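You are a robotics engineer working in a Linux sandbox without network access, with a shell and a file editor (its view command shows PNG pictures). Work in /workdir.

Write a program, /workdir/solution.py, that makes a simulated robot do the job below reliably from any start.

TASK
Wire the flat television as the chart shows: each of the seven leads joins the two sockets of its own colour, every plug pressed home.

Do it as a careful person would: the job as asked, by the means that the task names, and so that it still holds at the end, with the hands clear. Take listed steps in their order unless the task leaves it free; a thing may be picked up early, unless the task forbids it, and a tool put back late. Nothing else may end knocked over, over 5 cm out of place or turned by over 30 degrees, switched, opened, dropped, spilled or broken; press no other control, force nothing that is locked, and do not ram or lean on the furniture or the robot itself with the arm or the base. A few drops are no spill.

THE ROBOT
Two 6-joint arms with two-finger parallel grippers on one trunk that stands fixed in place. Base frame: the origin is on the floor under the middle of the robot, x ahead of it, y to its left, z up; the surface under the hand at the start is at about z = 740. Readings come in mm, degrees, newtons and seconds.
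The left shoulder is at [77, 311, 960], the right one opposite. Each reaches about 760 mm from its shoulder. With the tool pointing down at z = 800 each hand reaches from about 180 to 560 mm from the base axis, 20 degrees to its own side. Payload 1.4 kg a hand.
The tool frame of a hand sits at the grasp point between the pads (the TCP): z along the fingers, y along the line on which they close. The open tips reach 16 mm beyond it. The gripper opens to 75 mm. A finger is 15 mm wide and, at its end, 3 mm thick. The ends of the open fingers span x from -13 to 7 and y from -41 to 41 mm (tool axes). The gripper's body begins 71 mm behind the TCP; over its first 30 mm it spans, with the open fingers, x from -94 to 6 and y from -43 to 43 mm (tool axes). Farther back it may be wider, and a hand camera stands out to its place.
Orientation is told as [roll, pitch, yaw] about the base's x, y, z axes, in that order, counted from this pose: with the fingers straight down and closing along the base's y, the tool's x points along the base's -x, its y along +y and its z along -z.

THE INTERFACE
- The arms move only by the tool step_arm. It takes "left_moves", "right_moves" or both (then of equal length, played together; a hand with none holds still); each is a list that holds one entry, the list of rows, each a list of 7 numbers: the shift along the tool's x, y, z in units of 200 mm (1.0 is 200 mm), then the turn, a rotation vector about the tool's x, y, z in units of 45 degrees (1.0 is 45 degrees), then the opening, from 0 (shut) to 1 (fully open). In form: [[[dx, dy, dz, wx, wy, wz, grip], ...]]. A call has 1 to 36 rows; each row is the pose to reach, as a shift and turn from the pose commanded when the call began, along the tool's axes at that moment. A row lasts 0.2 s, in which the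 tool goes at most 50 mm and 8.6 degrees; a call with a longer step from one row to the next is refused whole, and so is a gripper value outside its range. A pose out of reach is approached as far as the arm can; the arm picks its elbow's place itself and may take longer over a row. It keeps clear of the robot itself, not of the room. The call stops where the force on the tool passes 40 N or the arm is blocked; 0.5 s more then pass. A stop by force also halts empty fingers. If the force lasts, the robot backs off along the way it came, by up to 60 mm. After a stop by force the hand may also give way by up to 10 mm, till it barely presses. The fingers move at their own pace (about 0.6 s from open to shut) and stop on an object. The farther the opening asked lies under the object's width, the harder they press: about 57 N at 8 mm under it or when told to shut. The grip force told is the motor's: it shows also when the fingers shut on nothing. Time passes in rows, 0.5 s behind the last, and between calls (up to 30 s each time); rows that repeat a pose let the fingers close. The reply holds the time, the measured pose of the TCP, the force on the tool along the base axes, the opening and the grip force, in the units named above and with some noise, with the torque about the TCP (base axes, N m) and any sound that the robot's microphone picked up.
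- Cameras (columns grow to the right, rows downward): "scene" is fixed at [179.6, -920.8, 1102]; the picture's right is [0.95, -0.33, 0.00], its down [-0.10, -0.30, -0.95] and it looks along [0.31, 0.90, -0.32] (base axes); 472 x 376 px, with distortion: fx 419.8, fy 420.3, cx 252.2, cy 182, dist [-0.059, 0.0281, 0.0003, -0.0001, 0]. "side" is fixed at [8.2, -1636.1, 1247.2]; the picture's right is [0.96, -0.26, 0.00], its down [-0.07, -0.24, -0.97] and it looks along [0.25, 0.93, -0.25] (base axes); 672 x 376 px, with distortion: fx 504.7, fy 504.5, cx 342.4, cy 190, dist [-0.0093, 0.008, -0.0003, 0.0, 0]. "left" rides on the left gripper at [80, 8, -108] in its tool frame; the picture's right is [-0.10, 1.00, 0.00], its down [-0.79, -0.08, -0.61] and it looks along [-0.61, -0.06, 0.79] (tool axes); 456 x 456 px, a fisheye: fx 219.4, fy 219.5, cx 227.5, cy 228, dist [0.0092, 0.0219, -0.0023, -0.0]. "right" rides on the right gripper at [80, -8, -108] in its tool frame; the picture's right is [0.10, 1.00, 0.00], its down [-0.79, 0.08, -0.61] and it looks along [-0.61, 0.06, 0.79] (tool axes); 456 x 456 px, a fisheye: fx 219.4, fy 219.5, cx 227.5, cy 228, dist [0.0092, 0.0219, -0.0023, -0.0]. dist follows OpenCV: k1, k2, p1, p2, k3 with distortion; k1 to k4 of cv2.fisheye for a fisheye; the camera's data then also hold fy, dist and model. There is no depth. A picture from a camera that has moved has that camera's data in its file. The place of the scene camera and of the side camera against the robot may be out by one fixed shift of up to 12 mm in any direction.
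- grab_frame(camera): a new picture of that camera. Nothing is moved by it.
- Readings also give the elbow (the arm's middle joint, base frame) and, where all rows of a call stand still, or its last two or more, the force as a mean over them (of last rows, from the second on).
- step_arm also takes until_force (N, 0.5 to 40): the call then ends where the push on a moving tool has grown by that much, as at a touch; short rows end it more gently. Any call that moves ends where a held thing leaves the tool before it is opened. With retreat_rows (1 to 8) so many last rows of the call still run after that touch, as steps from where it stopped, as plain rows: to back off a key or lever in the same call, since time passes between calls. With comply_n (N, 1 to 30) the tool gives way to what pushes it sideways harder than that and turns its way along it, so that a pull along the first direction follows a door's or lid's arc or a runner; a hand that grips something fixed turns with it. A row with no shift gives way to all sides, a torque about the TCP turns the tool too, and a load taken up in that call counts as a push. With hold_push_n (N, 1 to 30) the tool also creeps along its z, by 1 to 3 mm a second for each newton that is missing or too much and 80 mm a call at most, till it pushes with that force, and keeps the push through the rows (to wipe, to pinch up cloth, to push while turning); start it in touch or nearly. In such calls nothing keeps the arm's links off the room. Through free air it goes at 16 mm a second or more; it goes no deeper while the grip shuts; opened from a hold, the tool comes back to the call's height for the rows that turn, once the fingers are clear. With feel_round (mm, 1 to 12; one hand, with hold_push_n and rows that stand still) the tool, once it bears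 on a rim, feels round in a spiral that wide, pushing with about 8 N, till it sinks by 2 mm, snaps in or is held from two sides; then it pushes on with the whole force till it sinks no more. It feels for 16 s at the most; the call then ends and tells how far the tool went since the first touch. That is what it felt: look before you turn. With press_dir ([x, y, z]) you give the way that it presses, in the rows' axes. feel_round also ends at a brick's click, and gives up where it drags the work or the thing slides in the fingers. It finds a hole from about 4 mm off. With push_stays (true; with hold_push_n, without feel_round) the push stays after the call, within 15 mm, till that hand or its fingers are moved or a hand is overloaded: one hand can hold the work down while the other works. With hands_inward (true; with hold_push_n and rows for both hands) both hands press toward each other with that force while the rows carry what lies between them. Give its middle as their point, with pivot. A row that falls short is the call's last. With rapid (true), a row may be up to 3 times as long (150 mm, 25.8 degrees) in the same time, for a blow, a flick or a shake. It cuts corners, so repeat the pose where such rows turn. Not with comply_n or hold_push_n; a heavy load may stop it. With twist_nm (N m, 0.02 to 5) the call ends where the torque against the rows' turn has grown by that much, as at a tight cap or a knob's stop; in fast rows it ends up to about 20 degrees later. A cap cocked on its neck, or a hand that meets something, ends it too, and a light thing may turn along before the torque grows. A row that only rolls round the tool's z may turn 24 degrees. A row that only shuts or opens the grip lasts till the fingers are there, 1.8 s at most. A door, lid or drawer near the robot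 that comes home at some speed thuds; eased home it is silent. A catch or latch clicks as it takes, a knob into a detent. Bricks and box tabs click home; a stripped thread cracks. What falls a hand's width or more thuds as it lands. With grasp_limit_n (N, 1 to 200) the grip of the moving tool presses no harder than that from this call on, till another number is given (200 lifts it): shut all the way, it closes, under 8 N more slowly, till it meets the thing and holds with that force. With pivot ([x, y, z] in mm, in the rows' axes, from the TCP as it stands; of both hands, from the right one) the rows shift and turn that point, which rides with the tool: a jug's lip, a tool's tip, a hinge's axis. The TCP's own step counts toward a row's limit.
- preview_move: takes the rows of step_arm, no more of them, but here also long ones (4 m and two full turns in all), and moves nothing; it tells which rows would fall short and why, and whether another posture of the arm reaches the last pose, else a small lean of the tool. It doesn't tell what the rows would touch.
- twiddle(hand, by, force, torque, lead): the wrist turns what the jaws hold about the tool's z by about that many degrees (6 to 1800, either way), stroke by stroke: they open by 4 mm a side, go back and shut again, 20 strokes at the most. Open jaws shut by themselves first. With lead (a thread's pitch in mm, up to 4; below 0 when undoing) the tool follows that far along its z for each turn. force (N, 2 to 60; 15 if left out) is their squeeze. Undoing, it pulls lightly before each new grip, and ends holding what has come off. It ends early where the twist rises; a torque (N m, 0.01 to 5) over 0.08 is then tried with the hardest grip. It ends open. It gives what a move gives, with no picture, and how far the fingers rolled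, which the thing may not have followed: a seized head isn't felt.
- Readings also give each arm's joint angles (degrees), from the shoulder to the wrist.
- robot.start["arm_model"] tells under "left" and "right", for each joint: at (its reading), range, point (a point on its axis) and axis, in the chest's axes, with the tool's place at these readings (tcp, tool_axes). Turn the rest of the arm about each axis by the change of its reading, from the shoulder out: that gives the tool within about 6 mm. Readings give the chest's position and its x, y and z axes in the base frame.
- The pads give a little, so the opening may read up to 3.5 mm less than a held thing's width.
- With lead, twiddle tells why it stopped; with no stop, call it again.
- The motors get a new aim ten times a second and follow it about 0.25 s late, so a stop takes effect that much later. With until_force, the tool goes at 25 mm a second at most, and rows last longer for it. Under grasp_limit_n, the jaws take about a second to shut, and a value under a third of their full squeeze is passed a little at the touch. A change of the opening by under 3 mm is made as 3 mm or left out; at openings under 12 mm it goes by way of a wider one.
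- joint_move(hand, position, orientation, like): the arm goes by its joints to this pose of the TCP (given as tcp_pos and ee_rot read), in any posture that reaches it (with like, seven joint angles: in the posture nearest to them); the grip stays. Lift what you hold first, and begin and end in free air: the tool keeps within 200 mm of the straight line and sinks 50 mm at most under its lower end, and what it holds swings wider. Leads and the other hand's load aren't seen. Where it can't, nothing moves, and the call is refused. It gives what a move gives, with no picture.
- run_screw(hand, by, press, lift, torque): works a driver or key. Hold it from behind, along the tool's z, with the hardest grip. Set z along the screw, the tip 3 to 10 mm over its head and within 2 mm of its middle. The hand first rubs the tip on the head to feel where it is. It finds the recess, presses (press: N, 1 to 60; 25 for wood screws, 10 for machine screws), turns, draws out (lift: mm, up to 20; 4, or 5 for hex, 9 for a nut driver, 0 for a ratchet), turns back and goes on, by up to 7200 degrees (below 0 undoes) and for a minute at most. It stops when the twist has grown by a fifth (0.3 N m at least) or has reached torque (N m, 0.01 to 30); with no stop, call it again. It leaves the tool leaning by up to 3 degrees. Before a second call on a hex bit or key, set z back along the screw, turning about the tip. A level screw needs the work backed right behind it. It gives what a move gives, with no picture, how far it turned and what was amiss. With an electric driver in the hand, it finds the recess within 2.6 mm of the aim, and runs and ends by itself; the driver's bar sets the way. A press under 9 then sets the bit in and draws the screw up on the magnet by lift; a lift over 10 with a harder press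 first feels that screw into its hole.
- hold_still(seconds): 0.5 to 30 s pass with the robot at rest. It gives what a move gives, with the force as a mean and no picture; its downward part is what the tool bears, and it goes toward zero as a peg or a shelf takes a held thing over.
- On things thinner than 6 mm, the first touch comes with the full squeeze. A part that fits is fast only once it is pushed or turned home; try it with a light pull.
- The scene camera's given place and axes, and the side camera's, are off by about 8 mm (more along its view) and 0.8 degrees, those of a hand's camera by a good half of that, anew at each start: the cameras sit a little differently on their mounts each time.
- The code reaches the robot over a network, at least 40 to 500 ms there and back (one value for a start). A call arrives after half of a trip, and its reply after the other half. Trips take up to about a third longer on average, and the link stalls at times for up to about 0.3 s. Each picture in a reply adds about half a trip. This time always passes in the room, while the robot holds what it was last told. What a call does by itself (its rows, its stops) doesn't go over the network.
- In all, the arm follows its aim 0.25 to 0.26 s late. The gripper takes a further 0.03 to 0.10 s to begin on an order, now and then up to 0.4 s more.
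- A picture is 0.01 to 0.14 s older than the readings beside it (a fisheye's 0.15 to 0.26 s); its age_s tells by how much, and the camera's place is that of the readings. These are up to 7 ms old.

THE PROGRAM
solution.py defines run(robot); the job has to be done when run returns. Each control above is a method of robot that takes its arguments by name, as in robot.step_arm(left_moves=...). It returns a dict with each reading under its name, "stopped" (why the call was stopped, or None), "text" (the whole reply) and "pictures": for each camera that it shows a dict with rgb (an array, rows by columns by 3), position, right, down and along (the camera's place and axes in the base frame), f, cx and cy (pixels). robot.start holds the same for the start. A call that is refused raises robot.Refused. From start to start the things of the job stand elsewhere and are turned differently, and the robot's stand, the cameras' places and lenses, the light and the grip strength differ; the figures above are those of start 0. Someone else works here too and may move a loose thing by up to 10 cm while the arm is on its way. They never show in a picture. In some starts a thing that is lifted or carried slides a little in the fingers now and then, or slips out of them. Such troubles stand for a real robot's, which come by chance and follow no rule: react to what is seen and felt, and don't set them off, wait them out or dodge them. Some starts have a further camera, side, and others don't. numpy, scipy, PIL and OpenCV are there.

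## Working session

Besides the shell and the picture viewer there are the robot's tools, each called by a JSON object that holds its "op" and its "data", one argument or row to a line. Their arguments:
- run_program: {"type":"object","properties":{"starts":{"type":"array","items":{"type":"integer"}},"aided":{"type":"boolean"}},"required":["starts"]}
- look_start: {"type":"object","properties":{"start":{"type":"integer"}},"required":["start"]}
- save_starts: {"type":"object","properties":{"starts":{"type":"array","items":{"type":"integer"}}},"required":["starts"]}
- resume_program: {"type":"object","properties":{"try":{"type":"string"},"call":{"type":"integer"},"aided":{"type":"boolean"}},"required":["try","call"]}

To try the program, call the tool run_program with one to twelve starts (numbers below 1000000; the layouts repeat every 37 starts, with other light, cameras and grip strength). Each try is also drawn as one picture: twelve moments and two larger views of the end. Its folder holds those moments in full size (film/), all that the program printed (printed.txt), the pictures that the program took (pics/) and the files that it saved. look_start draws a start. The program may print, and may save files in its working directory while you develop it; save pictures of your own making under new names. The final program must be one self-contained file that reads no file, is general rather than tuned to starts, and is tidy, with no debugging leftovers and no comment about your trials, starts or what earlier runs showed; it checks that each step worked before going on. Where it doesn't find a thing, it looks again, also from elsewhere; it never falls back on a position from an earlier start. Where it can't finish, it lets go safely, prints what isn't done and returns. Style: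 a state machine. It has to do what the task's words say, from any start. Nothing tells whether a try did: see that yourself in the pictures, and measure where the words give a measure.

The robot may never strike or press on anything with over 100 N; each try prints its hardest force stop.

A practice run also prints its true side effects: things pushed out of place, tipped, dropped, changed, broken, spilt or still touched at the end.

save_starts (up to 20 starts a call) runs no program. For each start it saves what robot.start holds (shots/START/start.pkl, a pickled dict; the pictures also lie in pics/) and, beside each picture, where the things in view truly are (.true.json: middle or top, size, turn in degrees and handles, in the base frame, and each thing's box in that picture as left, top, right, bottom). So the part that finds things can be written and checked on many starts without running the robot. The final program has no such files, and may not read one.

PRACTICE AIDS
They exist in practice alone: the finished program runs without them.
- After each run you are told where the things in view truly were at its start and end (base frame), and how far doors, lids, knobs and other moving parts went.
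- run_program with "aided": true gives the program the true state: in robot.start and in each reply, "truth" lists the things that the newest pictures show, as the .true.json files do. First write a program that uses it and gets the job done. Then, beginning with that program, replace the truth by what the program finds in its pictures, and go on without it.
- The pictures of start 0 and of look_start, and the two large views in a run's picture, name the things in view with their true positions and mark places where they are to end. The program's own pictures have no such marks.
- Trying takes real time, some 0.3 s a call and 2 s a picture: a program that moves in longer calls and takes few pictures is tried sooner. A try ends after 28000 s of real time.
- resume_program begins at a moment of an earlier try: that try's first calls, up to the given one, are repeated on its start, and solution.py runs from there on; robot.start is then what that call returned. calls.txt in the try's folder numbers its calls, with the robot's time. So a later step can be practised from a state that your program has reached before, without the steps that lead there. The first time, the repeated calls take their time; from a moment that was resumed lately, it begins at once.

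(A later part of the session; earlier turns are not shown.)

```bash
cd /workdir; grep -h "grip .* 0 gap" runs/02[0-3]*/log.txt | awk '{g=$7; if (g<5) print $4,g,$9,$10,$11,$12}' | tr -d '[]' | awk '{printf "%s %s z%s | ", substr($1,1,1),$2,$NF}'; echo; R=300 S=520 N=2 RAW=1 python dev/lv.py 023_2:10,22; cat dev/u.py | head -40; cat dev/tp.py
```

```text
l 1.3 z756.7 | r 0.0 z904.2 | l 1.2 z756.6 | r 0.0 z928.5 | l 1.3 z757.4 | r 0.0 z842.5 | l 1.3 z756.6 | r 1.0 z947.6 | r 2.1 z756.5 | r 1.7 z755.9 | l 1.7 z989.8 | l 1.8 z756.9 | r 1.3 z928.1 | l 0.0 z955.4 | l 0.0 z971. | l 1.0 z757.3 | r 1.3 z928.4 | r 2.1 z757.3 | l 1.7 z758.2 | l 1.8 z756.8 | l 1.7 z757.2 | r 1.3 z933.2 | l 0.7 z957. | l 1.7 z1001.9 | r 0.7 z1002.5 | r 1.7 z986.5 | r 2.1 z757. | l 2.3 z757.5 | l 0.0 z757.6 | l 2.2 z756.1 | l 0.5 z754.3 | l 1.4 z754.9 | 
import sys,pickle,json,glob,os,time; sys.path.insert(0,'/workdir/dev')
from lib import *
np.set_printoptions(precision=2,suppress=True,linewidth=220)
def tool_of(r,h): return frame(Rotation.from_euler('xyz',r[h+'_ee_rot'],degrees=True).as_matrix(),r[h+'_tcp_pos'])@DOWN
def cam_of(p):
    u,_,v=np.linalg.svd(np.array([p['right'],p['down'],p['along']],float).T); return frame(u@v,p['position'])
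def start(s): return pickle.load(open(f'/workdir/shots/{s}/start.pkl','rb'))
def nominal(h):
    s=SIDE[h]; u,_,v=np.linalg.svd(np.array([[-.0975*s,.995,0],[-.787,-.077*s,-.612],[-.609,-.06*s,.791]]).T); return frame(u@v,[80,8*s,-108])
def crop(v,c,r,sc,pts=(),gain=150):
    M=np.array([[sc,0,-(c[0]-r)*sc],[0,sc,-(c[1]-r)*sc]],float); im=cv2.warpAffine(v.rgb,M,(int(2*r*sc),)*2,flags=cv2.INTER_CUBIC)
    im=np.clip(im*gain,0,255).astype(np.uint8)[:,:,::-1].copy()
    for uv,col in pts:
        for p in np.atleast_2d(uv)@M[:,:2].T+M[:,2]: cv2.circle(im,(int(p[0]*16),int(p[1]*16)),14,col,-1,cv2.LINE_AA,4)
    return im
def label(im,t):
    for i,l in enumerate(str(t).split('\n')):
        cv2.putText(im,l,(3,13+14*i),0,.45,(0,0,0),3); cv2.putText(im,l,(3,13+14*i),0,.45,(255,255,255),1)
    return im
def sheet(ims,n,f='/workdir/v/a.png'):
    h=max(i.shape[0] for i in ims); w=max(i.shape[1] for i in ims)
    ims=[cv2.copyMakeBorder(i,0,h-i.shape[0],0,w-i.shape[1],cv2.BORDER_CONSTANT) for i in ims]
    ims+=[ims[0]*0]*(-len(ims)%n); cv2.imwrite(f,np.vstack([np.hstack(ims[i:i+n]) for i in range(0,len(ims),n)]))
def loadpic(f):
    f=f.replace('.png',''); d=json.load(open(f+'.json')); d['rgb']=cv2.imread(f+'.png')[:,:,::-1].copy(); return d
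def table_colour(p,tool,h):
    v=View(p,tool,nominal(h),75,np.ones(3)); px=v.rgb[v.free[...,0]>0]; r=px[:,0]/(px[:,1]+1); b=px[:,2]/(px[:,1]+1)
    px=px[(r>.85)&(r<1.1)&(b>.83)&(b<1.08)]; px=px[px[:,1]>np.percentile(px[:,1],60)]; return np.median(px,0)/TABLE_TINT
_m={}
def startview(s,h):
    st=start(s); p=st['pictures'][h]; t=tool_of(st,h); bal=table_colour(p,t,h)
    m,f=calibrate_mount(View(p,t,nominal(h),75,bal),nominal(h)); _m[s,h]=m,bal,f
    return View(p,t,m,75,bal)
def runview(f,s,h,gap=75):
    if (s,h) not in _m: startview(s,h)
    m,bal,_=_m[s,h]; p=loadpic(f); return View(p,cam_of(p)@inv(nominal(h)),m,gap,bal)
from u import *
import types
class FA:
    def __init__(s): s.t={}
    def tool(s,h): return s.t[h]
c=Cell.__new__(Cell); c.room=Room(); c.arms=FA(); c.colour='blue'
rng=np.random.default_rng(1); out=[]
for i in range(30):
    h=HANDS[i%2]; c.room.tv=tv_guess(rng.uniform(305,490),rng.uniform(-28,155),0)
    kind=i%3
    c.holds={h:Hold.on_cable(rng.uniform(-90,90),90 if i%5 else -90) if i%7 else Hold.on_plug(False,51)}
    w=Hold.on_cable(90) if kind==0 else Hold.on_plug(kind==1,51)
    c.arms.t[h]=np.eye(4); t0=time.process_time()
    cost,tool,plug,pose=c.plan_hanging(h,w,None); c.arms.t[h]=tool
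    bend=np.degrees(np.arccos(-c.holds[h].outlet(tool)[1][2]))
    ax=level(rng.uniform(0,360))*rng.uniform(0,38)
    p=shift(rng.normal(size=3)*[12,12,15]+10*Z+place(plug))@turn(ax)@frame(plug[:3,:3])@turn(Z,rng.uniform(-90,90))
    c0,_=c.meeting(h,tool[None],p[None],w,range(-24,25,4),True)
    c2,tool2,plug2,pose2=c.plan_hanging(h,w,inv(tool)@p)
    print(i,kind,round(c.holds[h].tilt),f'{cost:.2f} bend {bend:.0f}',place(tool).round(),f'tilt {norm(ax):.0f} now {c0[0]:.2f} replan {c2:.2f} t {time.process_time()-t0:.1f}')
```

View /workdir/v/a.png

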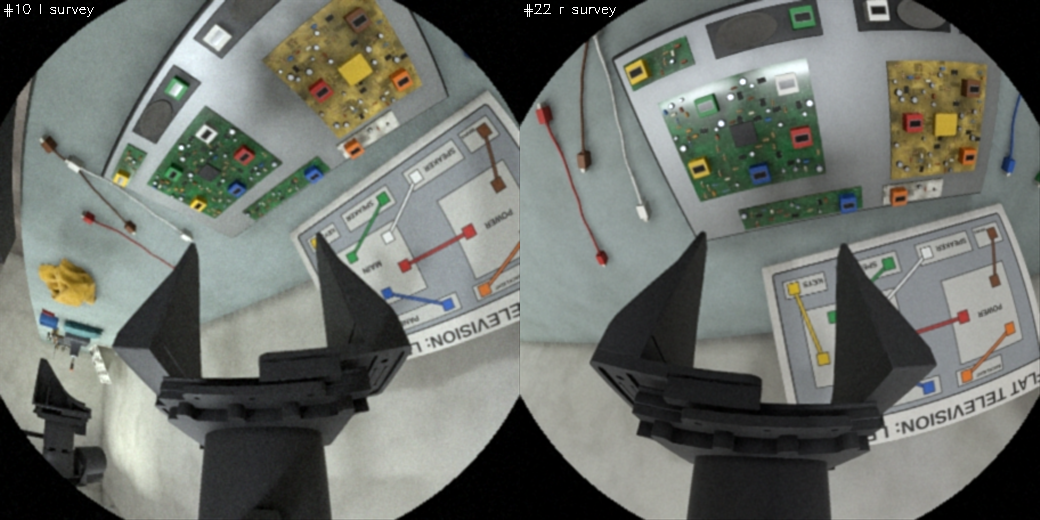

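```bash
cd /workdir; for r in 023_2 023_6 023_9 022_2 022_17 022_9 021_6 021_17 021_9 020_2 020_6 020_17; do f=runs/${r/_/_start}/log.txt; python - $f $r <<'E'
import sys,re,numpy as np
rows=[];hold=None;first=None
for l in open(sys.argv[1]):
    n=[float(x) for x in re.findall(r'-?\d+\.?\d*',l)]
    if ' plug ' in l and 'in tool' in l: hold=n[3:8]; 
    if ' tip ' in l and 'true' in l: rows.append(n[2:]+hold)
if rows:
    a=np.array(rows); m=(a[:,5]>8)&(abs(a[:,4])<2.5); 
    if m.sum()==0: m=a[:,5]>4
    print(sys.argv[2],len(a),'est lean %.1f side %.1f true tilt %.1f +- %.1f'%(a[m,5].mean(),abs(a[m,4]).mean(),a[m,11].mean(),a[m,11].std()),'hold',a[0,12:],a[-1,12:])
E
done; grep -n "TAKE_HANGING" -A16 runs/023_start2/log.txt | cut -c1-170 | head -30
```

```text
023_2 134 est lean 12.4 side 0.5 true tilt 11.7 +- 1.0 hold [  1.4  -0.4  13.8  50.  -90. ] [  1.4  -0.4  13.8  54.  -89. ]
023_6 150 est lean 12.7 side 0.4 true tilt 9.0 +- 1.7 hold [ 1.   0.7 17.1 56.  90. ] [  1.1   0.6  16.4  56.  -89. ]
023_9 30 est lean 11.9 side 0.4 true tilt 2.6 +- 1.0 hold [ 1.  -0.  16.7 60.  -1. ] [ 0.6  0.1 17.1 59.  -1. ]
022_2 163 est lean 14.3 side 1.2 true tilt 8.4 +- 1.0 hold [  1.   -0.3  17.5  56.  -87. ] [  0.8  -0.2  17.9  58.  -89. ]
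022_17 164 est lean 14.1 side 0.8 true tilt 14.8 +- 1.6 hold [ 0.5 -0.1 14.  52.   1. ] [ 0.6  0.  12.7 52.   0. ]
021_6 5 est lean 8.7 side 4.2 true tilt 8.8 +- 4.4 hold [ 2.6  0.7 14.3 49.  90. ] [ 1.8  0.4 17.  59.  87. ]
021_17 12 est lean 9.4 side 4.8 true tilt 9.6 +- 1.2 hold [ 0.2 -0.  14.8 53.   1. ] [ 0.8 -0.  13.8 57.   0. ]
35: 117.5 #43 TAKE_HANGING red
36- 117.5 #43    opt 6 0.1 [  1.8  12.3  17.6   1.    5.6 -33.2] 0.3
37- 124.1 #46    plug l 0.87 in tool [  1.4   0.9 108.3] 48 -58 d [ -8.  -16.8  11.4   3.6   1.4  31.6] err [  4.  -17.2  -5.1]
38- 129.1 #48    plug l 0.91 in tool [-1.4  5.9 52.8] 50 -60 d [ 2.   6.5 -3.5 -2.5 -0.4 -1.1] err [  1.1 -11.1  -1. ]
39- 133.9 #50    plug l 0.93 in tool [ 5.5 -5.9 46.3] 52 -87 d [ 4.6 -0.2  0.4  0.6 -0.3  2.8] err [ -3.4 -10.7  -1.4]
40- 138.0 #52    plug l 0.95 in tool [ 4.3 -0.9 28.6] 53 -90 d [ 0.2  1.6 -0.7 -0.9  0.2  0.4] err [-2.3 -9.   0.2]
41- 142.1 #54    plug l 0.93 in tool [ 2.4 -0.3 13.3] 52 -88 d [ 0.4  1.5 -0.4  0.5 -0.1  1.5] err [-2.4 -7.4  0.6]
42- 144.0 #55   grip left 0 gap 12.0 z [344.   25.6 889.4]
43- 144.0 #56    plug l 0.89 in tool [ 1.3 -0.4 13.7] 50 -87 d [-0.4  1.1 -0.6 -2.2 -0.4  2.7] err [-3.2 -8.7  0.7]
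44- 144.0 #56    opt 6 0.0 [311.3 -22.5 908.1  78.8  55.   -0.2] 0.1
45- 148.3 #58    plug l 0.79 in tool [ 1.4 -0.4 13.8] 50 -90 d [-0.4  0.   0.1  0.1 -0.3  0. ] err [-0.3 -7.2 -0.2]
46- 148.3 #58   tip [ 2.3 -3.7 31.2] h 32.3 rot [-4.9 12.1  1.6] true [-4.9 -3.3 31.4] 3.0 14
47- 151.7 #59    close [-0.2 -0.  -0.3  0.5 -0.2 -0.3] sag [-0.  -0.2 -0.1  0.  -0.1 -0.1]
48- 151.7 #60    plug l 0.76 in tool [ 1.4 -0.3 13.8] 50 -90 d [-0.3  0.  -0.   0.1 -0.2  0.4] err [-1.2 -7.1 -0.6]
49- 151.7 #60   tip [-4.2  0.1  9. ] h 7.1 rot [-4.9 12.1  0.2] true [-11.2   1.3   9.5] 2.0 14
50- 155.5 #61    close [ 0.2  0.2 -0.3  0.2  0.2  0.2] sag [ 0.1 -0.1 -0.2  0.1 -0.   0. ]
51- 155.5 #62    plug l 0.81 in tool [ 1.5 -0.3 13.9] 50 89 d [-0.3 -0.   0.1  0.  -0.3 -0.8] err [-1.1 -6.9 -0.6]
```

```bash
cd /workdir; R=32 S=330 N=4 python dev/lv.py 023_9:95,97,121,129 023_2:60-66 | head; cp v/a.png v/b.png
```

```text
(no output)
```

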